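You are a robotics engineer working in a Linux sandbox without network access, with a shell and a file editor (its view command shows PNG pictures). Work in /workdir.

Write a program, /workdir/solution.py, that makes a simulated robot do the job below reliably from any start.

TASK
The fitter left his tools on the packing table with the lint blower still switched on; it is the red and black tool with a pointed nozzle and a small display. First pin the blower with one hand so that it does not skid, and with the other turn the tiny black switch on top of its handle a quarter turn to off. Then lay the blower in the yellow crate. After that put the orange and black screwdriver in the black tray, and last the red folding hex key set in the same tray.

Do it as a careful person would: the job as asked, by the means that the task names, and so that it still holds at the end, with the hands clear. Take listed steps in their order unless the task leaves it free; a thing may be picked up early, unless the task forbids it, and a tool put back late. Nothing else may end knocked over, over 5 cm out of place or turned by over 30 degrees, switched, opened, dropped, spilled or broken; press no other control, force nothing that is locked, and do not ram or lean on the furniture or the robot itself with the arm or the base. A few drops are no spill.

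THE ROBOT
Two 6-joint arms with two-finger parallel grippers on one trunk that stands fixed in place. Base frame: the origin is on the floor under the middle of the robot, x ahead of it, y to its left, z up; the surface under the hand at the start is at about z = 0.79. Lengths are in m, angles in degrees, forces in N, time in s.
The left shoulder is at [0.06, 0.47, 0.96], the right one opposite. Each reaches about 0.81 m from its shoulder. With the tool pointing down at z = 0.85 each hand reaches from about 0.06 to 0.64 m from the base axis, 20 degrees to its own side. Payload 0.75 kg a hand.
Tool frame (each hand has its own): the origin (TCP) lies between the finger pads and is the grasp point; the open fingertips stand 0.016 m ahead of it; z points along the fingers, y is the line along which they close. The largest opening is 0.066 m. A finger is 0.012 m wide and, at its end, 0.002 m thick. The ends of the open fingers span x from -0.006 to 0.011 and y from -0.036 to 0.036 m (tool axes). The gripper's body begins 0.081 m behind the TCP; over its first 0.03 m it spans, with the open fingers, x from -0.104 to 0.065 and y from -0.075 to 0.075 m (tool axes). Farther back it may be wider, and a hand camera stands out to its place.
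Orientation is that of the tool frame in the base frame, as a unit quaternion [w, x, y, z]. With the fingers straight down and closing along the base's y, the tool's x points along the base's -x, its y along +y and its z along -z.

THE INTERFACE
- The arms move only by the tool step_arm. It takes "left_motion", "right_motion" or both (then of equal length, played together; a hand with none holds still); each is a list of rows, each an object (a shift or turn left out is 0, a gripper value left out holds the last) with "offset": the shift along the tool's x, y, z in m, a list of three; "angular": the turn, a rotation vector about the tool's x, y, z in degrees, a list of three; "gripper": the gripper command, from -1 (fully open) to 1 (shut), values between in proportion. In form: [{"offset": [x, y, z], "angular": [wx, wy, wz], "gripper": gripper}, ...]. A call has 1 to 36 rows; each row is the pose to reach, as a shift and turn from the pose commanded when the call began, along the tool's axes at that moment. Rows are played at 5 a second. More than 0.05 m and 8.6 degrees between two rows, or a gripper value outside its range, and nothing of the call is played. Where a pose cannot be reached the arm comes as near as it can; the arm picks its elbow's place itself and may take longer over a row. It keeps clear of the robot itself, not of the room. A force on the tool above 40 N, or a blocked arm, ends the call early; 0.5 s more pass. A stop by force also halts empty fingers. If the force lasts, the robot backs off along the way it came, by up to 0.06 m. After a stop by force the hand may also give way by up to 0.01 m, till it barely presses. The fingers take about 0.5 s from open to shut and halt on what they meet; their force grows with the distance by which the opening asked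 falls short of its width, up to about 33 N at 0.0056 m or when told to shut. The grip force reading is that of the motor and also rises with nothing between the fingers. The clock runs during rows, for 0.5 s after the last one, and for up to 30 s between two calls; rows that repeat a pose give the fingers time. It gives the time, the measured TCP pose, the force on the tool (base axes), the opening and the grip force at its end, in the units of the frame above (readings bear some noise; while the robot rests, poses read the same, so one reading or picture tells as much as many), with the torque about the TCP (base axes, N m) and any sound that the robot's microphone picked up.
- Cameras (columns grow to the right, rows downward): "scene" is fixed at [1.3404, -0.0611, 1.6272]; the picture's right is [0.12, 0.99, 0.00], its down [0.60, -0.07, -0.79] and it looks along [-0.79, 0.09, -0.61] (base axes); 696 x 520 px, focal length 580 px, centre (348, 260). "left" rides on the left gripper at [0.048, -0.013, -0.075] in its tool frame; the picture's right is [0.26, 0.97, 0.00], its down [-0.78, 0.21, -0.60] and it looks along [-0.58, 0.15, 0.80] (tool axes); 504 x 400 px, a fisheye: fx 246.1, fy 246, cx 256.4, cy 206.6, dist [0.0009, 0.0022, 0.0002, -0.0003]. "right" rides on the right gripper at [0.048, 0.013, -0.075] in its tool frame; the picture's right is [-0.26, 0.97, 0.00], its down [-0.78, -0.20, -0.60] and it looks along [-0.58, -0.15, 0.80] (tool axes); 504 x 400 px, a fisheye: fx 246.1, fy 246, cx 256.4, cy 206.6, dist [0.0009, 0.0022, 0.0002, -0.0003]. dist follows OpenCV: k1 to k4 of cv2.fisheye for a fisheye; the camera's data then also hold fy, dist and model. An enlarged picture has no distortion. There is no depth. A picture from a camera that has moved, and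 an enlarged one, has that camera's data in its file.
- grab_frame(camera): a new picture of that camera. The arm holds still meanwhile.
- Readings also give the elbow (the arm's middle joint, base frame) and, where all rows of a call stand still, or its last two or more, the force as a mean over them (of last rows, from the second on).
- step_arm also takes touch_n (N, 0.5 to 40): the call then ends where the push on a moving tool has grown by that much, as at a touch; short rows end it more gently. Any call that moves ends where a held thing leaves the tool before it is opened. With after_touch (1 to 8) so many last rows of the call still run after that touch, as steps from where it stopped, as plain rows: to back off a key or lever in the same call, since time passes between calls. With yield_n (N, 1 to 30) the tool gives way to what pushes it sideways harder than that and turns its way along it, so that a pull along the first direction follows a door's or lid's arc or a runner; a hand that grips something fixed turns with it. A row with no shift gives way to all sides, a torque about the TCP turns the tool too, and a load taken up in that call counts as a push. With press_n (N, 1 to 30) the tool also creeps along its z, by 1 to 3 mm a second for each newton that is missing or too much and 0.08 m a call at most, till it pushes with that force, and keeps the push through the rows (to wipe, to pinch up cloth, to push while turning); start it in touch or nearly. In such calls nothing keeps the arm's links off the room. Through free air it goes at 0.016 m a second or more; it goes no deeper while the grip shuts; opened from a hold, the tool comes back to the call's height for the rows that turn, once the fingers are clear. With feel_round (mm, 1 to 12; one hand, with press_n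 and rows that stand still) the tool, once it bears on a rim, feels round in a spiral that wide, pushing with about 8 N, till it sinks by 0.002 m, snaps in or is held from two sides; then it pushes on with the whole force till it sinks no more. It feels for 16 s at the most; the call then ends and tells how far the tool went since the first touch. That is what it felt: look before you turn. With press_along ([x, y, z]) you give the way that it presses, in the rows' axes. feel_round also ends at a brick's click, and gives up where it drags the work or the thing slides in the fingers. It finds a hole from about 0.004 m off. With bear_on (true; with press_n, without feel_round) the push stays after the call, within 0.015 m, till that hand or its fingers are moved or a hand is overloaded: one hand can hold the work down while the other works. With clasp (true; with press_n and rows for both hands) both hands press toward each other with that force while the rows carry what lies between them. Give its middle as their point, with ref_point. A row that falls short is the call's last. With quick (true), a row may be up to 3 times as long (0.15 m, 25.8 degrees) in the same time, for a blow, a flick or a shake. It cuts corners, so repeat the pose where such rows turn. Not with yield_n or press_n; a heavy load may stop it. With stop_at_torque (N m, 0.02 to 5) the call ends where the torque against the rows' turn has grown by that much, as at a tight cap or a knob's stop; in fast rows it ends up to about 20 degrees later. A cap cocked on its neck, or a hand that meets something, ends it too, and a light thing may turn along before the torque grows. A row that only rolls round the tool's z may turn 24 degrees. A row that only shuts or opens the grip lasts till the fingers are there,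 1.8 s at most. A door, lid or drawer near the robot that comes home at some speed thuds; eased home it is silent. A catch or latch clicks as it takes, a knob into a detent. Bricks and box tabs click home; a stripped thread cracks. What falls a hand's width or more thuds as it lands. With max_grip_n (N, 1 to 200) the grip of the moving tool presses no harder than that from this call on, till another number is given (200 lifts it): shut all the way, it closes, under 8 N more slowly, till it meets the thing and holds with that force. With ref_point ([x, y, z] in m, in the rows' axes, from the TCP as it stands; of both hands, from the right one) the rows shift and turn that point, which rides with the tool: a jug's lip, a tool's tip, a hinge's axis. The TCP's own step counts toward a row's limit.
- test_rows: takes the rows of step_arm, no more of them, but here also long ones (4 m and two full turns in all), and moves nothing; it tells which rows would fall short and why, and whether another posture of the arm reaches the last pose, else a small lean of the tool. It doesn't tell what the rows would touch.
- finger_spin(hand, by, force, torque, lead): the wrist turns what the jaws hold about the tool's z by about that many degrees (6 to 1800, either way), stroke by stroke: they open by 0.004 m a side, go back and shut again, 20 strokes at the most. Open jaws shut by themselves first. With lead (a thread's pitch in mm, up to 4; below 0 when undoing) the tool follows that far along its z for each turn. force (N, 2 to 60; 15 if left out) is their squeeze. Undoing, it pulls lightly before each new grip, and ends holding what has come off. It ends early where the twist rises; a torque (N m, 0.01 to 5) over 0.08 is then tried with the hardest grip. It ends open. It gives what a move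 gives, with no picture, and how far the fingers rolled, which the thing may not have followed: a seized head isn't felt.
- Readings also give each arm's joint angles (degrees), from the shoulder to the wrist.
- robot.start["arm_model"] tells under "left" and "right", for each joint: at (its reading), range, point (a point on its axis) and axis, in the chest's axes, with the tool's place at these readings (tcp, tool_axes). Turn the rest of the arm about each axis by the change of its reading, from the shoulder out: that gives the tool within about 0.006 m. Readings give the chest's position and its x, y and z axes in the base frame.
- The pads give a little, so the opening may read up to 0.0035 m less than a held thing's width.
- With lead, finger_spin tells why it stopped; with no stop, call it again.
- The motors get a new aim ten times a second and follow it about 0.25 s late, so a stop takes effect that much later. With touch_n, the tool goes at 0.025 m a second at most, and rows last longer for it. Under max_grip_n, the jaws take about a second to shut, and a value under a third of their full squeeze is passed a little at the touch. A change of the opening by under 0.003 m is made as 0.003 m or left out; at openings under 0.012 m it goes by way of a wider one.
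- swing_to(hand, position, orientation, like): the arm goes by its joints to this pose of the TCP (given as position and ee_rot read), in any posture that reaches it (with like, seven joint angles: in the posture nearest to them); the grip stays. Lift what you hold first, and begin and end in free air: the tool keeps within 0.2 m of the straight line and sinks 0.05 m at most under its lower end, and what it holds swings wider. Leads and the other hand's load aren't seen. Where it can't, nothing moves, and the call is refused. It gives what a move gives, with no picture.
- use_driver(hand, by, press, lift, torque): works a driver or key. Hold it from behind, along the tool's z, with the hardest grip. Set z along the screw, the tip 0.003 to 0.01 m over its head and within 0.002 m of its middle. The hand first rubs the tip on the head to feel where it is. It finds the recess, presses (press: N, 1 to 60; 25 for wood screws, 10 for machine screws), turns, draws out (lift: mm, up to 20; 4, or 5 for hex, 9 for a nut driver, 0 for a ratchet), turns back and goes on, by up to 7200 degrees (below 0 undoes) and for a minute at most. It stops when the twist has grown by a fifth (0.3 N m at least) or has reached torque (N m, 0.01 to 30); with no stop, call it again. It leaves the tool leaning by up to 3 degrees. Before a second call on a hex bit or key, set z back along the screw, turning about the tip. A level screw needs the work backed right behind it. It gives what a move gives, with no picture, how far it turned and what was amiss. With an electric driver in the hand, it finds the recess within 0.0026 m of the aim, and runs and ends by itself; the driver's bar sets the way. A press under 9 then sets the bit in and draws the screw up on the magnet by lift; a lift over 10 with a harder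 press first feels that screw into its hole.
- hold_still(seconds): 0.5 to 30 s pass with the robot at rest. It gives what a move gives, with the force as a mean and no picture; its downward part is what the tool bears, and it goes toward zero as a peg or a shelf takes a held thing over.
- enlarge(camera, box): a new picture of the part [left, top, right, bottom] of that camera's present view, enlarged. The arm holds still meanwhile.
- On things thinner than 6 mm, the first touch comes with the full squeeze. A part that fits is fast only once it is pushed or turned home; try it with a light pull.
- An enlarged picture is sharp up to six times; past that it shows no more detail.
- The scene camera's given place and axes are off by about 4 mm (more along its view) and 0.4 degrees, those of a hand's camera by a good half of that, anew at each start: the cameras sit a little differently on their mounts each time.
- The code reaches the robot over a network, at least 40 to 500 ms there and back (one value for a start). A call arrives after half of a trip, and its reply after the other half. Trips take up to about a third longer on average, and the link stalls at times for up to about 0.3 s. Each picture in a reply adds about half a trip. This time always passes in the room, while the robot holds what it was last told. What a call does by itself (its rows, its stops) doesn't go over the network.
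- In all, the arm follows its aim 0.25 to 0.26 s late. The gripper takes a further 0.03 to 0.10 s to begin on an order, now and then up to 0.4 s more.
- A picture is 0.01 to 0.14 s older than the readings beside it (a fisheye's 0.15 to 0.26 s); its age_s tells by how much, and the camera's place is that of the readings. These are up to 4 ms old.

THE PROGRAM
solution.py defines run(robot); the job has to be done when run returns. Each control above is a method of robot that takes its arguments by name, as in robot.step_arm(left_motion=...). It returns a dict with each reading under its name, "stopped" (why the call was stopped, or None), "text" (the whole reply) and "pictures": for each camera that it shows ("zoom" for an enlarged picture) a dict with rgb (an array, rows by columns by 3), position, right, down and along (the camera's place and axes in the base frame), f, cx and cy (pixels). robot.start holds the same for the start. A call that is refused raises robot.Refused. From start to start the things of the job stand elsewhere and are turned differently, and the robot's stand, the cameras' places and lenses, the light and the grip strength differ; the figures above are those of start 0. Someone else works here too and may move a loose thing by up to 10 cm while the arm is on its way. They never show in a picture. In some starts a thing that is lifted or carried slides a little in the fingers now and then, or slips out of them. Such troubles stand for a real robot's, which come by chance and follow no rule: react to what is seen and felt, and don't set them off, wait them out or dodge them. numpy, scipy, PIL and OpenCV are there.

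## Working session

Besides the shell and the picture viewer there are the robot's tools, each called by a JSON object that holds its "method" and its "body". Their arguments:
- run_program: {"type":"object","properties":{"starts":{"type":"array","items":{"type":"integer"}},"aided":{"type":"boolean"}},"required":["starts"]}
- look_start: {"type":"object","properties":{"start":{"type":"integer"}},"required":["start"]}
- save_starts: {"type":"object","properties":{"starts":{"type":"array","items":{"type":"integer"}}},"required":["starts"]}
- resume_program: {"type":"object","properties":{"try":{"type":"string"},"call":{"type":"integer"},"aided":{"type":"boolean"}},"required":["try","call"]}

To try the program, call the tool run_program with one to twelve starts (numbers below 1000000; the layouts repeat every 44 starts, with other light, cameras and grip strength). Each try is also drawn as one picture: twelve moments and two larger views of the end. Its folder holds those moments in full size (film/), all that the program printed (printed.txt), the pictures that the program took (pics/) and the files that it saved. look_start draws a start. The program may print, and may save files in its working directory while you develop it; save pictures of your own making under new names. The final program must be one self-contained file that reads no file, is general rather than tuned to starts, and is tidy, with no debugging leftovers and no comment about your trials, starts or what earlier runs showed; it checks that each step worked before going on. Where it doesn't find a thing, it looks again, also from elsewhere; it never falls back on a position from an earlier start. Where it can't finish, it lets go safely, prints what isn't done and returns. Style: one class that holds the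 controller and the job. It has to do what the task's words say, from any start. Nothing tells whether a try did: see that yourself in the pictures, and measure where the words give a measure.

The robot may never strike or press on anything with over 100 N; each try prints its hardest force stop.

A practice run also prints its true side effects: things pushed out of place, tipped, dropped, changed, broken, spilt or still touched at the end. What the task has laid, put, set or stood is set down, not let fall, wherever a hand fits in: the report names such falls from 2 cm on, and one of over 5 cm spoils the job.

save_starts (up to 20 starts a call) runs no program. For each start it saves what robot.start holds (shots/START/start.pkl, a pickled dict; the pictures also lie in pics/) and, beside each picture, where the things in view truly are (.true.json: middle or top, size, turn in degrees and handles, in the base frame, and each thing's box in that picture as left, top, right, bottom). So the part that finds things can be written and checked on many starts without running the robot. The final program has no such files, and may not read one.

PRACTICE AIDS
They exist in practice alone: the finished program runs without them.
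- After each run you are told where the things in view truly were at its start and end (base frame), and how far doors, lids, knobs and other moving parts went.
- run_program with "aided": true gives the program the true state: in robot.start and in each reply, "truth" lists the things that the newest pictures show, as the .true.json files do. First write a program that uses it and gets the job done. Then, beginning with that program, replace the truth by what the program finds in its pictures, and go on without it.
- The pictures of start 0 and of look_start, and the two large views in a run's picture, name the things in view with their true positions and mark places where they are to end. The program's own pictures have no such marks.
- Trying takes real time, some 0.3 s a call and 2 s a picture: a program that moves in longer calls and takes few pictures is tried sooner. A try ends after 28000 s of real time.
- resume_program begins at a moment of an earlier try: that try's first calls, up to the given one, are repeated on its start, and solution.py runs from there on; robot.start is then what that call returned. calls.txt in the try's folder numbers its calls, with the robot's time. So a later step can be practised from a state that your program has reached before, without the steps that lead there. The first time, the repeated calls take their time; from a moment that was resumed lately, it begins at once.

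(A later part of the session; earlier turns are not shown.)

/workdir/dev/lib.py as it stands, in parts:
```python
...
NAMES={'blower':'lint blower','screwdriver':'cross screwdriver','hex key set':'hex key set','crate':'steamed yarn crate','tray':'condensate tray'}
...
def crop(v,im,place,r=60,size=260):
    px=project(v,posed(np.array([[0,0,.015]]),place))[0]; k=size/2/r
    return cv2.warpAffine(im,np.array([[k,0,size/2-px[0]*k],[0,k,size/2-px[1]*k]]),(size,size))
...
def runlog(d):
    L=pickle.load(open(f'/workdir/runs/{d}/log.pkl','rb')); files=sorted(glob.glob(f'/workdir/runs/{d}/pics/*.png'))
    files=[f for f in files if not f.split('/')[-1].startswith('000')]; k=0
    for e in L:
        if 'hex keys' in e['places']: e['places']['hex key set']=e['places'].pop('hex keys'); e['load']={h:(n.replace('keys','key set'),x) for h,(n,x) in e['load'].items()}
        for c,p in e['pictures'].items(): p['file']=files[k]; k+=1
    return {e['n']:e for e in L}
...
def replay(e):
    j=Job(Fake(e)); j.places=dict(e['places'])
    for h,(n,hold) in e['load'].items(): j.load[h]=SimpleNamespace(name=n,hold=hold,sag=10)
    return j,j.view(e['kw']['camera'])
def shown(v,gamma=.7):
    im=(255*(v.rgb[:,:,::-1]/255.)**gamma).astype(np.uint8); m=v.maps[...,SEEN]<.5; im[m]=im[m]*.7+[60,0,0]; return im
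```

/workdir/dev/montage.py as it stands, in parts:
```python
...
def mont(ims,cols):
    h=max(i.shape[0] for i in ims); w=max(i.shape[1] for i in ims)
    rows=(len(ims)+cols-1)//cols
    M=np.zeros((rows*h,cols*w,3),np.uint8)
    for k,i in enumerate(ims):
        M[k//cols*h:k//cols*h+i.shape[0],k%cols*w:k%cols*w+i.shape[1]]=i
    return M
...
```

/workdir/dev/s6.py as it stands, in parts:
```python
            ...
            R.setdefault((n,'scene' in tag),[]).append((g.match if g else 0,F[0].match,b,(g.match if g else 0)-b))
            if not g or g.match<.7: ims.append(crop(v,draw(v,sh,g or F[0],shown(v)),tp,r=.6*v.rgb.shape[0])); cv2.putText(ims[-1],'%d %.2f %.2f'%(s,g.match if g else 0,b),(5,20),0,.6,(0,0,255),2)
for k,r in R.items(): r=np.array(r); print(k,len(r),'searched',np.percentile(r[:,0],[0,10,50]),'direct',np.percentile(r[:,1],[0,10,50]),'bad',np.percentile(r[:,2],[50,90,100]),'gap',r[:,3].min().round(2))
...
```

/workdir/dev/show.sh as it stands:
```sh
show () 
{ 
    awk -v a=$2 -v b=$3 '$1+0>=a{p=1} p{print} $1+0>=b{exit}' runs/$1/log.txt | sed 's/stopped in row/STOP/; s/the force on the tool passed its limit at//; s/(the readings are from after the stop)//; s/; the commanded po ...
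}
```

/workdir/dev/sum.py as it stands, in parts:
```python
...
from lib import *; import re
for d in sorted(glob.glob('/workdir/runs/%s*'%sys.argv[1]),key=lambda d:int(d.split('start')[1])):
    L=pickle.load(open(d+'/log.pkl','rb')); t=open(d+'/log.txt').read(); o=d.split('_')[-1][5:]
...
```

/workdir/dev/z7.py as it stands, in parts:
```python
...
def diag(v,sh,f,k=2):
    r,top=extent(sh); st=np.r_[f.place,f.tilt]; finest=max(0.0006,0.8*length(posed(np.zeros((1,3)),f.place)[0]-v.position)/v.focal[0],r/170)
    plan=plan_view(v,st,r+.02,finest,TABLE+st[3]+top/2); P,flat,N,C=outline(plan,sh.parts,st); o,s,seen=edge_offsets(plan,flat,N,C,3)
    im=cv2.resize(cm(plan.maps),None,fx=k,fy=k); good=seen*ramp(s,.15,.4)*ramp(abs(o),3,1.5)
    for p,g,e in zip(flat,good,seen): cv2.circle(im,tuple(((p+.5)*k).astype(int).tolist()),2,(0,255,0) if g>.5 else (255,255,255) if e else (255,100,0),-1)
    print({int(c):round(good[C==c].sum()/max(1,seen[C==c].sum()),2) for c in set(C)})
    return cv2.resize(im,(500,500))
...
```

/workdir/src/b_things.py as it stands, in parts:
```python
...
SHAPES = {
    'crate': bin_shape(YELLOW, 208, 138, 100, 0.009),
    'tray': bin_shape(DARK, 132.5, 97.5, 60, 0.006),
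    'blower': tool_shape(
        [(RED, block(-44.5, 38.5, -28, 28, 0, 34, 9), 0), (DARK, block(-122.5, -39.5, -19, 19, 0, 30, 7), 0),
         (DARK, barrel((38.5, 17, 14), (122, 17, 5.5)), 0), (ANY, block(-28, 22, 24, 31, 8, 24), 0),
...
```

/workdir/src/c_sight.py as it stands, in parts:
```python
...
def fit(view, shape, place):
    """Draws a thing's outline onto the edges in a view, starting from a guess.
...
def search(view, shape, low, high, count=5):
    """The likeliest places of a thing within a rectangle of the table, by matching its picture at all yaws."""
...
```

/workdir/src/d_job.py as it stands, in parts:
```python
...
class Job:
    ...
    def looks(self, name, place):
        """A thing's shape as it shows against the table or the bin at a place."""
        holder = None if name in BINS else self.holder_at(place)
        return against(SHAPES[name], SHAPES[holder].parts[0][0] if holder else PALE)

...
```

```bash
cd /workdir && grep -h "review_hold" runs/01[01]_*/log.txt | head -0; for d in runs/01[01]_*; do echo $d $(grep -h "pick/set_fingers" $d/log.txt | head -1 | grep -o " w[0-9.]*/[0-9]*") ; grep -h "review_hold" $d/log.txt | head -3 | cut -c15-90; done
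```

```text
runs/010_start0 w38.1/33
 #60 m0.91 v0.81 [1.3 1.3 -1.0 1.1] tilt[0.1 3.3] hold[-63 0 23][0 -4 0] tru
 #76 m0.89 v0.81 [1.0 1.1 -1.2 1.6] tilt[0.5 1.7] hold[-60 0 22][0 -2 0] tru
 #78 m0.84 v0.81 [0.3 1.2 -1.2 -0.4] tilt[0.3 0.3] hold[-60 0 23][0 -2 0] tr
runs/010_start1 w37.7/33
 #67 m0.81 v0.81 [0.5 1.3 0.4 1.2] tilt[0.6 2.7] hold[-62 0 21][0 0 0] truet
 #81 m0.17 v0.83 [-0.5 6.3 6.4 -3.1] tilt[1.4 1.0] hold[-58 0 26][0 7 0] tru
 #83 m0.18 v0.79 [0.9 0.4 0.1 -2.7] tilt[0.3 3.6] hold[-58 0 26][0 7 0] true
runs/010_start2 w37.7/33
 #63 m0.93 v0.73 [-0.0 1.6 -1.1 0.2] tilt[0.7 2.1] hold[-58 0 24][0 -16 0] t
 #65 m0.71 v0.75 [0.9 1.7 -1.3 -0.2] tilt[2.2 0.1] hold[-59 0 24][0 -16 0] t
 #92 m0.75 v0.76 [3.8 -2.3 -3.0 1.3] tilt[0.4 1.2] hold[-60 0 20][0 -9 0] tr
runs/010_start23 w0.0/23
 #37 m0.94 v0.35 [2.5 -3.0 0.5 1.1] tilt[-0.0 -1.4] hold[-64 0 22][0 13 180]
 #91 m0.91 v0.79 [1.5 -0.8 -1.1 1.0] tilt[0.2 0.6] hold[-62 0 24][0 -1 0] tr
 #93 m0.86 v0.80 [0.2 -0.6 -1.0 -0.3] tilt[0.8 0.3] hold[-62 0 24][0 -1 0] t
runs/010_start3 w38.0/33
 #23 m0.88 v0.34 [0.7 -0.9 0.7 0.4] tilt[0.4 -0.4] hold[-61 0 22][-0 -0 180]
 #76 m0.83 v0.79 [1.2 -0.8 0.9 1.4] tilt[-0.0 -1.0] hold[-61 0 22][0 -0 0] t
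 #78 m0.86 v0.79 [-0.1 -0.8 0.7 -0.3] tilt[0.6 -0.1] hold[-61 0 22][0 -0 0] 
runs/010_start6 w37.7/33
 #23 m0.94 v0.36 [1.1 -1.3 -0.1 1.2] tilt[1.3 -0.9] hold[-60 0 23][0 6 180] 
 #39 m0.98 v0.35 [1.3 -1.5 -0.5 1.1] tilt[0.9 -1.2] hold[-62 0 23][0 7 180] 
 #92 m0.85 v0.80 [0.6 0.7 0.5 1.3] tilt[0.3 0.1] hold[-60 0 23][0 -0 0] true
runs/011_start11 w50.7/33
 #36 m0.92 hold[-64 0 25][0 14 180] truetilt 1
 #92 m0.82 hold[-60 0 25][0 -8 0] truetilt 1
 #107 m0.84 hold[-60 0 24][0 -7 0] truetilt 1
runs/011_start12 w37.7/28
 #23 m0.96 hold[-64 0 22][0 19 180] truetilt 3
 #83 m0.89 hold[-61 0 26][0 3 0] truetilt 6
 #85 m0.84 hold[-63 0 27][0 -3 0] truetilt 12
runs/011_start13 w49.9/33
 #82 m0.96 hold[-66 0 22][0 22 180] truetilt 1
 #137 m0.91 hold[-59 0 23][0 -7 0] truetilt 2
 #139 m0.79 hold[-60 0 23][0 -8 0] truetilt 3
runs/011_start19 w37.8/29
 #25 m0.94 hold[-59 0 22][0 0 180] truetilt 1
 #79 m0.83 hold[-59 0 24][0 -3 0] truetilt 4
 #81 m0.84 hold[-60 0 24][0 -3 0] truetilt 6
runs/011_start20 w48.2/26
 #43 m0.93 hold[-61 0 23][0 13 180] truetilt 1
 #96 m0.94 hold[-61 0 25][0 -6 0] truetilt 8
 #111 m0.96 hold[-61 0 25][0 -1 0] truetilt 10
runs/011_start39 w38.0/25
 #23 m0.91 hold[-65 0 23][0 6 180] truetilt 7
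 #91 m0.86 hold[-61 0 26][0 -28 0] truetilt 9
 #93 m0.68 hold[-61 0 26][0 -28 0] truetilt 1
runs/011_start4 w37.8/33
 #60 m0.92 hold[-60 0 22][0 -15 0] truetilt 1
 #62 m0.53 hold[-60 0 22][0 -15 0] truetilt 1
 #89 m0.88 hold[-59 0 21][-0 -14 180] truetilt 1
runs/011_start42 w37.8/22
 #68 m0.83 hold[-59 0 23][0 -0 0] truetilt 1
 #70 m0.78 hold[-59 0 23][0 -0 0] truetilt 3
 #97 m0.96 hold[-54 0 20][-0 -8 180] truetilt 1
runs/011_start5 w37.6/33
 #62 m0.98 hold[-61 0 23][0 6 180] truetilt 1
 #64 m0.96 hold[-60 0 23][0 6 180] truetilt 1
 #91 m0.89 hold[-53 0 20][0 8 180] truetilt 1
runs/011_start7 w37.6/29
 #67 m0.83 hold[-60 0 24][0 -7 0] truetilt 2
 #82 m0.80 hold[-59 0 21][0 8 0] truetilt 1
 #84 m0.79 hold[-60 0 22][0 8 0] truetilt 1
runs/011_start8 w38.0/21
 #24 m0.90 hold[-66 0 23][-0 -2 180] truetilt 7
 #98 m0.94 hold[-58 0 27][0 -15 0] truetilt 1
 #100 m0.72 hold[-59 0 28][0 -15 0] truetilt 1
runs/011_start9 w37.8/22
 #59 m0.82 hold[-60 0 26][0 -22 0] truetilt 8
```

```bash
cd /workdir && ls runs/011_start9 runs/011_start9/film && sed -n 58,62p runs/011_start9/calls.txt | cut -c1-200; cd dev && python - <<'E'
from lib import *
L=runlog('011_start9')
for n in sorted(L):
    e=L[n]
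    if e['pictures'] and n>40: 
        T=e['truth']; print(n,e['where'],{k[-6:]:(v.get('centre') or v.get('top'),v.get('yaw'),v.get('tilt')) for k,v in T.items() if 'crate' in k or k=='lint blower'})
print(L[59]['truth']['lint blower'])
E
```

```text
runs/011_start9:
calls.txt
film
film.png
log.pkl
log.txt
pics
printed.txt
solution.py

runs/011_start9/film:
00_0s.png
01_10s.png
02_31s.png
03_44s.png
04_65s.png
05_78s.png
06_99s.png
07_115s.png
08_143s.png
09_163s.png
10_194s.png
11_206s.png
58 132.6 s step_arm
59 133.1 s grab_frame
60 143.2 s step_arm
61 150.4 s step_arm
62 152.4 s step_arm
41 switch_off/watch {'blower': ([0.514, 0.073, 0.807], -95.0, 0), ' crate': ([0.403, 0.515, 0.794], -89.0, None)}
42 switch_off/new/read_switch {'blower': ([0.514, 0.073, 0.807], -95.0, 0), ' crate': ([0.403, 0.515, 0.794], -89.0, None)}
43 switch_off/new/read_switch {'blower': ([0.514, 0.073, 0.807], -95.0, 0), ' crate': ([0.403, 0.515, 0.794], -89.0, None)}
51 stow/pick/approach/watch {'blower': ([0.514, 0.073, 0.807], -95.0, 0), ' crate': ([0.403, 0.515, 0.794], -89.0, None)}
53 stow/pick/approach/watch {'blower': ([0.514, 0.073, 0.807], -95.0, 0), ' crate': ([0.403, 0.515, 0.794], -89.0, None)}
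55 stow/pick/approach/watch {'blower': ([0.514, 0.073, 0.807], -95.0, 0), ' crate': ([0.403, 0.515, 0.794], -89.0, None)}
59 stow/pick/new/review_hold {'blower': ([0.507, 0.078, 0.818], -95.0, 8), ' crate': ([0.403, 0.515, 0.794], -89.0, None)}
{'name': 'lint blower', 'centre': [0.507, 0.078, 0.818], 'size': [0.245, 0.056, 0.034], 'yaw': -95.0, 'tilt': 8, 'foot_top_z': [0.784, 0.851], 'handles': [[0.514, 0.155, 0.826]]}
```

View /workdir/runs/011_start9/film/08_143s.png

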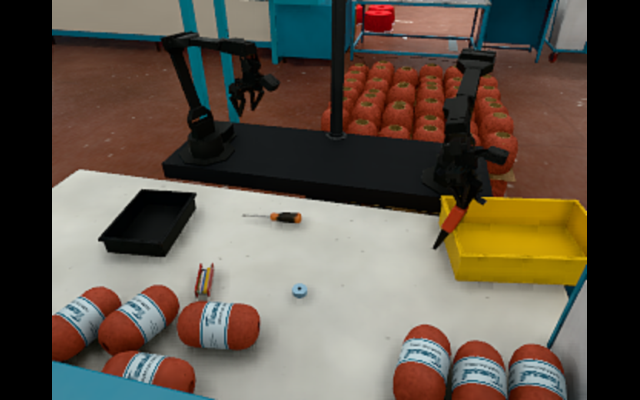

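```bash
cd /workdir && grep -n "!!" runs/011_start11/log.txt | head -5; . dev/show.sh; show 011_start11 128 146 | cut -c1-150; ls runs/011_start11/film
```

```text
22:!! the fingers did not close on the blower as they should
95:!! the blower slipped out of the left hand
140:!! the screwdriver slipped out of the right hand
169:!! the screwdriver is nowhere to be seen
198:!! the screwdriver is nowhere to be seen
129 t196.6 stow/pick/approach/go/move R 6 [296 -460 856][-7 3 72] F[1 1 7] Tz-0.01 w55.9/0  err[-0.8 -1.5 -0.7]
   recognise #130 screwdriver [275.8 -516.7 252.0 3.6] tilt[0.5 1.0] m1.00 v0.87 err[-3.2 0.3 -2.0]
   recognise #132 screwdriver [275.8 -516.6 252.0 3.6] tilt[0.5 0.9] m1.00 v0.87 err[-3.2 0.4 -2.0]
133 t200.2 stow/pick/settle/move R 8 [293 -466 814][-7 3 72] F[2 1 6] Tz-0.09 w55.9/0  err[-0.1 -1.6 -0.6]
134 t201.3 stow/pick/set_fingers R 2 [293 -466 814][-7 3 71] F[0 1 6] Tz0.00 w31.1/33 
135 t203.1 stow/pick/rise/go/move R 6 [290 -467 846][-7 3 71] F[-0 -0 -12] Tz0.06 w31.1/34  err[-2.5 -0.9 -3.1]
   review_hold #136 m0.99 hold[-55 0 21][-0 -10 180] truetilt 5
137 t210.6 stow/carry/travel/move R 31 [469 -492 925][4 -0 -43] F[-1 1 -1] Tz-0.02 w0.0/26 STOP the held thing left the tool; the commanded p
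!! the screwdriver slipped out of the right hand
138 t211.3 recover/withdraw/swing R 0 [469 -492 923][4 -0 -43] F[1 1 4] Tz0.01 w0.0/26 
139 t214.1 stow/locate/<genexpr>/look_at/travel/move R 11 [433 -455 992][1 -0 2] F[0 -0 -9] Tz-0.03 w65.5/0  err[1.0 1.1 1.7]
   recognise #140 screwdriver None
141 t219.2 stow/locate/<genexpr>/look_at/travel/move R 14 [434 -455 992][0 -1 73] F[14 1 3] Tz-0.06 w65.5/0  err[2.2 1.0 1.7]
   recognise #142 screwdriver None
143 t224.6 stow/locate/park/travel/move R 12 [150 -239 1081][-5 2 70] F[1 1 -6] Tz0.06 w65.5/0  err[0.5 1.0 0.6]
   survey []screwdriver[432.3 -455.7 136.3 0.0]err[13.3 21.3 -22.7]
148 t231.7 stow/locate/look_at/travel/move R 21 [319 -597 992][1 -1 -27] F[-10 5 -2] Tz0.04 w65.5/0  err[-0.6 2.7 1.5]
00_0s.png
01_22s.png
02_62s.png
03_86s.png
04_126s.png
05_163s.png
06_225s.png
07_288s.png
08_381s.png
09_455s.png
10_567s.png
11_620s.png
```

```bash
cd /workdir && cat dev/z7.py; . dev/show.sh; show 011_start19 112 130 | cut -c1-150; echo; show 011_start42 110 120 | cut -c1-150
```

```text
from lib import *; from montage import *
import sys
def cm(m): return np.clip(m[...,[RED]]*[0,0,255]+m[...,[ORANGE]]*[255,0,0]+m[...,[YELLOW]]*[0,200,200]+m[...,[PALE]]*200+(1-m[...,[SEEN]])*[90,0,0],0,255).astype(np.uint8)
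def diag(v,sh,f,k=2):
    r,top=extent(sh); st=np.r_[f.place,f.tilt]; finest=max(0.0006,0.8*length(posed(np.zeros((1,3)),f.place)[0]-v.position)/v.focal[0],r/170)
    plan=plan_view(v,st,r+.02,finest,TABLE+st[3]+top/2); P,flat,N,C=outline(plan,sh.parts,st); o,s,seen=edge_offsets(plan,flat,N,C,3)
    im=cv2.resize(cm(plan.maps),None,fx=k,fy=k); good=seen*ramp(s,.15,.4)*ramp(abs(o),3,1.5)
    for p,g,e in zip(flat,good,seen): cv2.circle(im,tuple(((p+.5)*k).astype(int).tolist()),2,(0,255,0) if g>.5 else (255,255,255) if e else (255,100,0),-1)
    print({int(c):round(good[C==c].sum()/max(1,seen[C==c].sum()),2) for c in set(C)})
    return cv2.resize(im,(500,500))
if __name__=='__main__':
  ims=[]
  for a in sys.argv[1:]:
    d,n,name=a.split(':'); e=runlog(d)[int(n)]; j,v=replay(e); name=[k for k in SHAPES if k.startswith(name)][0]
    f=fit(v,j.looks(name,j.places[name]),j.places[name]); print(f.match,f.visible); ims+=[diag(v,j.looks(name,f.place),f)]
  cv2.imwrite('m.png',mont(ims,min(3,len(ims))))
112 t218.3 stow/carry/travel/move R 6 [475 -160 902][0 -0 -8] F[4 3 5] Tz-0.03 w31.9/29  err[0.1 -0.5 -0.1]
113 t220.6 stow/set_down/go/move R 8 [475 -159 833][-0 -0 -8] F[4 2 5] Tz0.01 w31.9/29  err[0.3 0.1 -0.9]
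114 t222.9 stow/set_down/move R 8 [476 -158 815][0 -1 -8] F[0 -0 11] Tz-0.04 w31.9/29  err[1.0 1.6 6.9]
115 t224.2 stow/set_down/set_fingers R 2 [475 -158 810][0 -1 -8] F[6 4 8] Tz-0.07 w42.2/1 
116 t227.1 stow/set_down/rise/go/move R 11 [475 -158 918][-0 -0 -8] F[-2 -1 -8] Tz-0.01 w42.0/0  err[0.0 -0.3 -2.7]
117 t228.3 stow/set_down/set_fingers R 2 [476 -158 919][-0 -0 -8] F[4 2 -7] Tz-0.03 w65.9/0 
   recognise #118 screwdriver None
   recognise #120 screwdriver None
!! the right hand does not see the screwdriver lying still
122 t236.0 stow/locate/<genexpr>/look_at/travel/move R 10 [464 -210 995][12 -18 33] F[14 10 3] Tz-0.02 w65.9/0  err[0.0 -0.0 5.0]
   recognise #123 screwdriver [528.7 -175.5 351.1 6.8] tilt[-0.0 -0.8] m0.72 v1.00 err[-3.3 -6.5 2.1]
   recognise #124 screwdriver [531.0 -176.2 351.4 8.7] tilt[0.1 0.0] m0.73 v1.00 err[-1.0 -7.2 2.4]
   recognise #124 tray [526.9 -133.7 6.2 -4.1] tilt[-2.6 -0.8] m0.99 v0.72 err[-2.1 3.3 2.2]
   plan_transfer right screwdriver 12.2 [-55 0 21][0 -8 0]
125 t242.4 stow/pick/approach/travel/move R 11 [462 -168 919][-1 -7 -9] F[-14 -12 -2] Tz0.10 w56.0/0  err[-0.8 -1.6 -2.8]
   recognise #126 screwdriver None
   recognise #128 screwdriver None
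!! the right hand does not see the screwdriver lying still
130 t250.4 stow/locate/<genexpr>/look_at/travel/move R 11 [466 -217 991][11 -18 32] F[14 10 2] Tz-0.04 w65.9/0  err[-0.8 -0.9 1.4]

111 t194.4 stow/arrange/pick/park/travel/move R 13 [150 -239 1078][-5 2 68] F[1 -0 -8] Tz0.00 w66.0/0  err[-0.3 1.3 -2.3]
112 t198.0 stow/arrange/pick/approach/travel/move L 15 [569 133 909][-38 -23 -63] F[-16 8 2] Tz-0.33 w59.8/0  err[0.3 0.7 3.9]
   recognise #113 hex key set [614.4 34.5 93.0 -2.6] tilt[-1.1 1.7] m0.72 v1.00 err[10.4 3.5 1.0]
114 t201.4 stow/arrange/pick/approach/go/move L 8 [595 84 846][-38 -20 -63] F[-22 12 3] Tz0.26 w59.8/0  err[-2.5 -0.1 1.0]
   recognise #115 hex key set None
   recognise #117 hex key set None
!! the left hand does not see the hex key set lying still
119 t208.7 recover/withdraw/rise/go/move L 10 [595 83 971][-39 -21 -64] F[-4 1 -9] Tz0.17 w59.8/0  err[0.2 -1.6 10.9]
120 t212.1 stow/locate/<genexpr>/look_at/park/travel/move L 14 [149 240 1078][5 2 -69] F[-3 11 -9] Tz-0.02 w65.7/0  err[-1.3 0.4 -2.5]
```

```bash
cd /workdir/dev && cat > z10.py <<'E'
from z7 import *
ims=[];ds=[]
for a in sys.argv[1:]:
    d,n,name=a.split(':'); e=runlog(d)[int(n)]; j,v=replay(e); name=[k for k in SHAPES if k.startswith(name)][0]
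    f=fit(v,j.looks(name,j.places[name]),j.places[name]); print(a,'%.2f %.2f'%(f.match,f.visible),f.place); ds+=[cv2.resize(diag(v,j.looks(name,f.place),f),(400,400))]
    ims+=[crop(v,shown(v),j.places[name],r=130,size=400)]
cv2.imwrite('m.png',mont(ims+ds,len(ims)))
E
python z10.py 011_start19:118:screw 011_start42:115:hex 011_start11:140:screw
```

```text
011_start19:118:screw 0.52 1.00 [  0.532  -0.169 350.164   0.008]
{2: np.float64(1.0), 4: np.float64(0.4)}
011_start42:115:hex 0.53 0.85 [ 0.614  0.037 93.911 -0.   ]
{1: np.float64(0.73), 3: np.float64(0.46)}
011_start11:140:screw 0.30 1.00 [  0.427  -0.469 149.777   0.002]
{0: np.float64(0.25), 2: np.float64(0.4)}
```

View /workdir/dev/m.png

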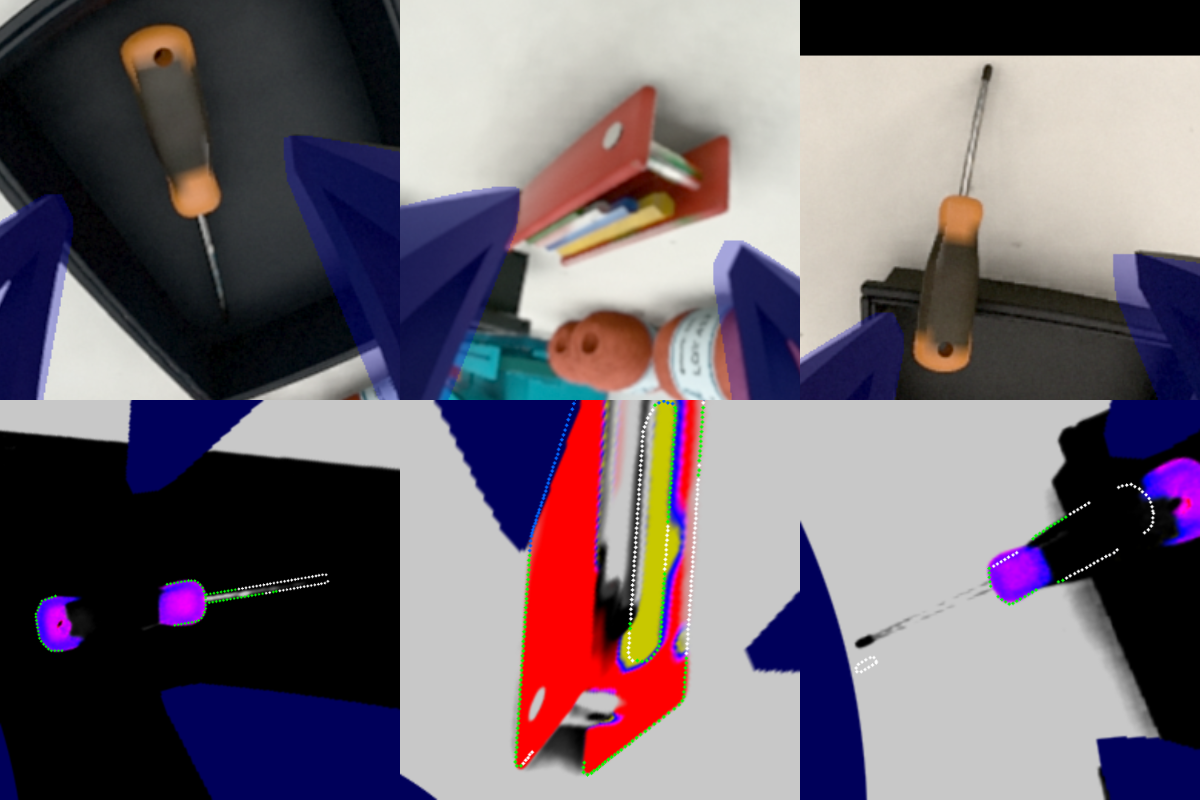

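```bash
cd /workdir/dev && cat > sl.py <<'E'
from lib import *; import re
for d in sorted(glob.glob('/workdir/runs/%s*'%sys.argv[1])):
    try: t=open(d+'/log.txt').read().split('\n'); L={e['n']:e for e in pickle.load(open(d+'/log.pkl','rb'))}
    except Exception: continue
    for i,l in enumerate(t):
        if l.startswith('!!') and 'slipped' in l:
            p=[x for x in t[:i] if x[:1].isdigit()][-1]; n=int(p.split()[0]); name=re.search('the (.*) slipped',l)[1].replace('keys','key set')
            nx=[e for k,e in L.items() if k>n and e['pictures']]; T=nx[min(1,len(nx)-1)]['truth'].get(NAMES[name],{}) if nx else {}
            print(d[-11:],n,name[:5],p.split()[2][-28:],re.search(r'\[.*?\]',p)[0],T.get('centre'),T.get('tilt'))
E
python sl.py 0[01]; cd ..; . dev/show.sh; grep -B8 -m2 "did not close" runs/011_start13/log.txt | cut -c1-150
```

```text
/010_start0 61 blowe stow/carry/travel/move [388 266 896] [0.428, 0.171, 0.807] 0
/010_start1 68 blowe stow/carry/travel/move [462 106 942] [0.513, 0.071, 0.807] 0
/010_start1 132 hex k stow/pick/rise/go/move [691 -246 851] [0.686, -0.244, 0.804] 0
/010_start6 24 blowe /put_aside/carry/travel/move [394 -128 852] [0.42, -0.229, 0.807] 0
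/010_start6 146 hex k stow/pick/rise/go/move [572 -293 846] [0.571, -0.296, 0.804] 0
011_start11 93 blowe stow/carry/travel/move [311 -5 939] [0.308, -0.073, 0.807] 0
011_start11 137 screw stow/carry/travel/move [469 -492 925] [0.419, -0.477, 0.84] 32
011_start20 97 blowe stow/carry/travel/move [312 2 949] [0.312, -0.062, 0.807] 0
011_start20 112 blowe stow/carry/travel/move [311 11 958] [0.308, -0.045, 0.807] 0
011_start20 177 hex k stow/pick/rise/go/move [674 -370 858] [0.676, -0.37, 0.804] 0
/011_start7 68 blowe stow/carry/travel/move [435 192 932] [0.474, 0.128, 0.807] 0
/011_start7 110 screw stow/pick/rise/go/move [315 -453 848] [0.308, -0.402, 0.805] 0
21 t37.3 switch_off/arrange/pick/approach/travel/move R 7 [538 -174 939][22 -5 76] F[23 11 1] Tz0.08 w62.1/0  err[-0.1 -3.7 -2.1]
   recognise #22 blower [542.5 -176.5 257.0 2.7] tilt[0.7 0.1] m0.96 v0.76 err[-1.5 2.5 -2.0]
23 t39.8 switch_off/arrange/pick/approach/go/move R 8 [551 -147 879][22 -5 77] F[-19 -11 2] Tz0.17 w62.1/0  err[1.1 -1.6 -3.4]
   recognise #24 blower [541.0 -177.6 256.8 2.3] tilt[0.5 0.2] m0.99 v0.61 err[-3.0 1.4 -2.2]
   recognise #26 blower [540.9 -177.5 256.8 2.3] tilt[0.4 0.1] m0.99 v0.61 err[-3.1 1.5 -2.2]
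27 t43.9 switch_off/arrange/pick/settle/move R 10 [554 -120 816][23 -5 77] F[-20 -13 4] Tz0.15 w62.1/0  err[-0.3 -0.9 -0.7]
28 t45.0 switch_off/arrange/pick/set_fingers R 2 [555 -120 816][23 -5 76] F[-4 -4 4] Tz0.21 w49.9/33 
29 t46.2 switch_off/arrange/pick/set_fingers R 2 [555 -119 816][23 -5 76] F[-5 -5 3] Tz0.12 w62.1/0 
!! the fingers did not close on the blower as they should
--
34 t57.6 switch_off/arrange/pick/approach/travel/move R 12 [543 -170 946][22 -5 78] F[-22 -10 -5] Tz-0.14 w62.1/0  err[-1.1 1.6 0.3]
   recognise #35 blower [541.7 -174.9 257.4 2.5] tilt[0.4 0.6] m0.98 v0.69 err[-1.3 4.1 -2.6]
36 t60.0 switch_off/arrange/pick/approach/go/move R 8 [550 -144 883][22 -5 77] F[-18 -11 0] Tz0.17 w62.1/0  err[0.2 -0.9 0.6]
   recognise #37 blower [539.5 -177.1 257.1 1.3] tilt[0.4 0.3] m0.99 v0.58 err[-3.5 1.9 -2.9]
   recognise #39 blower [539.5 -177.0 257.1 1.9] tilt[0.5 0.2] m0.99 v0.59 err[-3.5 2.0 -2.9]
40 t64.4 switch_off/arrange/pick/settle/move R 11 [554 -120 815][23 -5 77] F[-20 -12 3] Tz0.12 w62.1/0  err[0.8 -1.9 -0.8]
41 t66.1 switch_off/arrange/pick/set_fingers R 2 [554 -120 815][23 -5 77] F[-18 -12 4] Tz0.12 w50.2/33 
42 t67.2 switch_off/arrange/pick/set_fingers R 2 [554 -120 815][23 -5 77] F[-17 -10 4] Tz0.19 w62.4/0 
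!! the fingers did not close on the blower as they should
```

```bash
cd /workdir && cp -r src dev/src_v2 && cat dev/ed.py dev/p1.py dev/s1.py && grep -n "SHAPES\[\|bulk_of(\|\.looks(" src/d_job.py | wc -l
```

```text
def sub(p,*pairs):
    p='/workdir/'+p; s=open(p).read()
    for a,b in pairs:
        assert s.count(a)==1,(p,s.count(a),a); s=s.replace(a,b)
    open(p,'w').write(s)
from lib import *; from lay import *; import time
class R: pass
class Sim(Job):
    def pick(s,hand,name,plan):
        P=s.reached(hand,pose_on(s.places[name],plan.grip)); s.load[hand]=SimpleNamespace(name=name,hold=hold_on(s.places[name],P))
        s.o+=' %s%.0f(p%.0f l%.0f w%d)'%(hand[0],plan.cost,length(plan.grip[3:5]),within_reach(hand,pose_on(s.places[name],plan.grip),s.reach)[1],1000*plan.opening)
    def carry(s,hand,spots,h):
        l=s.load[hand]; c,spot=s.plan_release(hand,l.name,l.hold,*spots); P=s.reached(hand,pose_on(spot,l.hold))
        s.o+='g%.0f'%(1000*clearance(carried(finger_points(SHAPES[l.name].width+LEEWAY),P)[None],s.things(l.name))[0]); return spot
    def set_down(s,hand,spot): s.places[s.load[hand].name]=spot; s.load[hand]=None
def mk(s):
    r=R(); r.start=dict(start(s))
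    for h in OTHER:
        r.start[h+'_position']=REST[h][:3]; x,y,z,w=Rotation.from_matrix(attitude(REST[h])).as_quat(); r.start[h+'_ee_rot']=[w,x,y,z]
    j=Sim(r); T=truth(s); j.places={n:tplace(T[NAMES[n]]) for n in SHAPES}; j.o=''; return j
def jolt(j,n,rng):
    for _ in range(99):
        a=rng.uniform(0,7); p=j.places[n]+[.09*np.cos(a),.09*np.sin(a),0,0]
        if clearance(posed(SHAPES[n].points,p)[None],j.things(n))[0]>.02 and .24<p[0]<.68: j.places[n]=p; return
def twice(j,*a):
    try: return j.arrange(*a)
    except Setback: j.o+=' FULL'; return j.arrange(*a)
if __name__=='__main__':
  seed=int(sys.argv[3]) if len(sys.argv)>3 else 0; rng=np.random.default_rng(seed)
  for s in range(int(sys.argv[1]),int(sys.argv[2])):
    j=mk(s); t=time.time()
    try:
        if seed: jolt(j,'blower',rng)
        p=twice(j,'blower',j.plan_switch); j.o+=' sw%.0f'%p.cost
        for n,b in STOWAGE.items():
            if seed and n!='blower': jolt(j,n,rng)
            h=nearest_hand(j.places[b]); j.o+=' |'
            j.pick(h,n,twice(j,n,lambda:j.plan_transfer(h,n,*j.spots_in(n,b)))); j.set_down(h,j.carry(h,j.spots_in(n,b),0)); j.stowed.add(n)
    except Setback as e: j.o+=' FAIL %s'%{k:j.places[k][:3].round(2).tolist() for k in STOWAGE}
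    print('%2d'%s,j.o,'%.0fs'%(time.time()-t),flush=True)
from lib import *; from lay import *; import time
res={n:[] for n in SHAPES}
for s in range(int(sys.argv[1]),int(sys.argv[2])):
    d=start(s); T=truth(s); v=make_view(d['pictures']['scene'])
    for n,sh in SHAPES.items():
        t0=time.time(); tp=tplace(T[NAMES[n]])
        c=search(v,sh,(0.2,-0.8),(0.76,0.75)); t1=time.time()
        F=[fit(v,sh,p) for p in c]
        ok=[np.hypot(*(f.place-tp)[:2])<.035 and abs(wrap(f.place[2]-tp[2],sh.period))<8 for f in F]
        good=max([f.match for f,o in zip(F,ok) if o],default=0); bad=max([f.match for f,o in zip(F,ok) if not o],default=0)
        res[n].append((good,bad,ok.index(True) if any(ok) else -1,t1-t0,time.time()-t1))
        if good<bad+.15 or good<.5: print(s,n," ".join("%.2f%s"%(f.match,"*"*int(o)) for f,o in zip(F,ok)))
for n,r in res.items():
    r=np.array(r); print(n,'good',np.percentile(r[:,0],[0,10,50]),'bad',np.percentile(r[:,1],[50,90,100]),'rank>0',(r[:,2]!=0).sum(),r[:,3:].mean(0))
24
```

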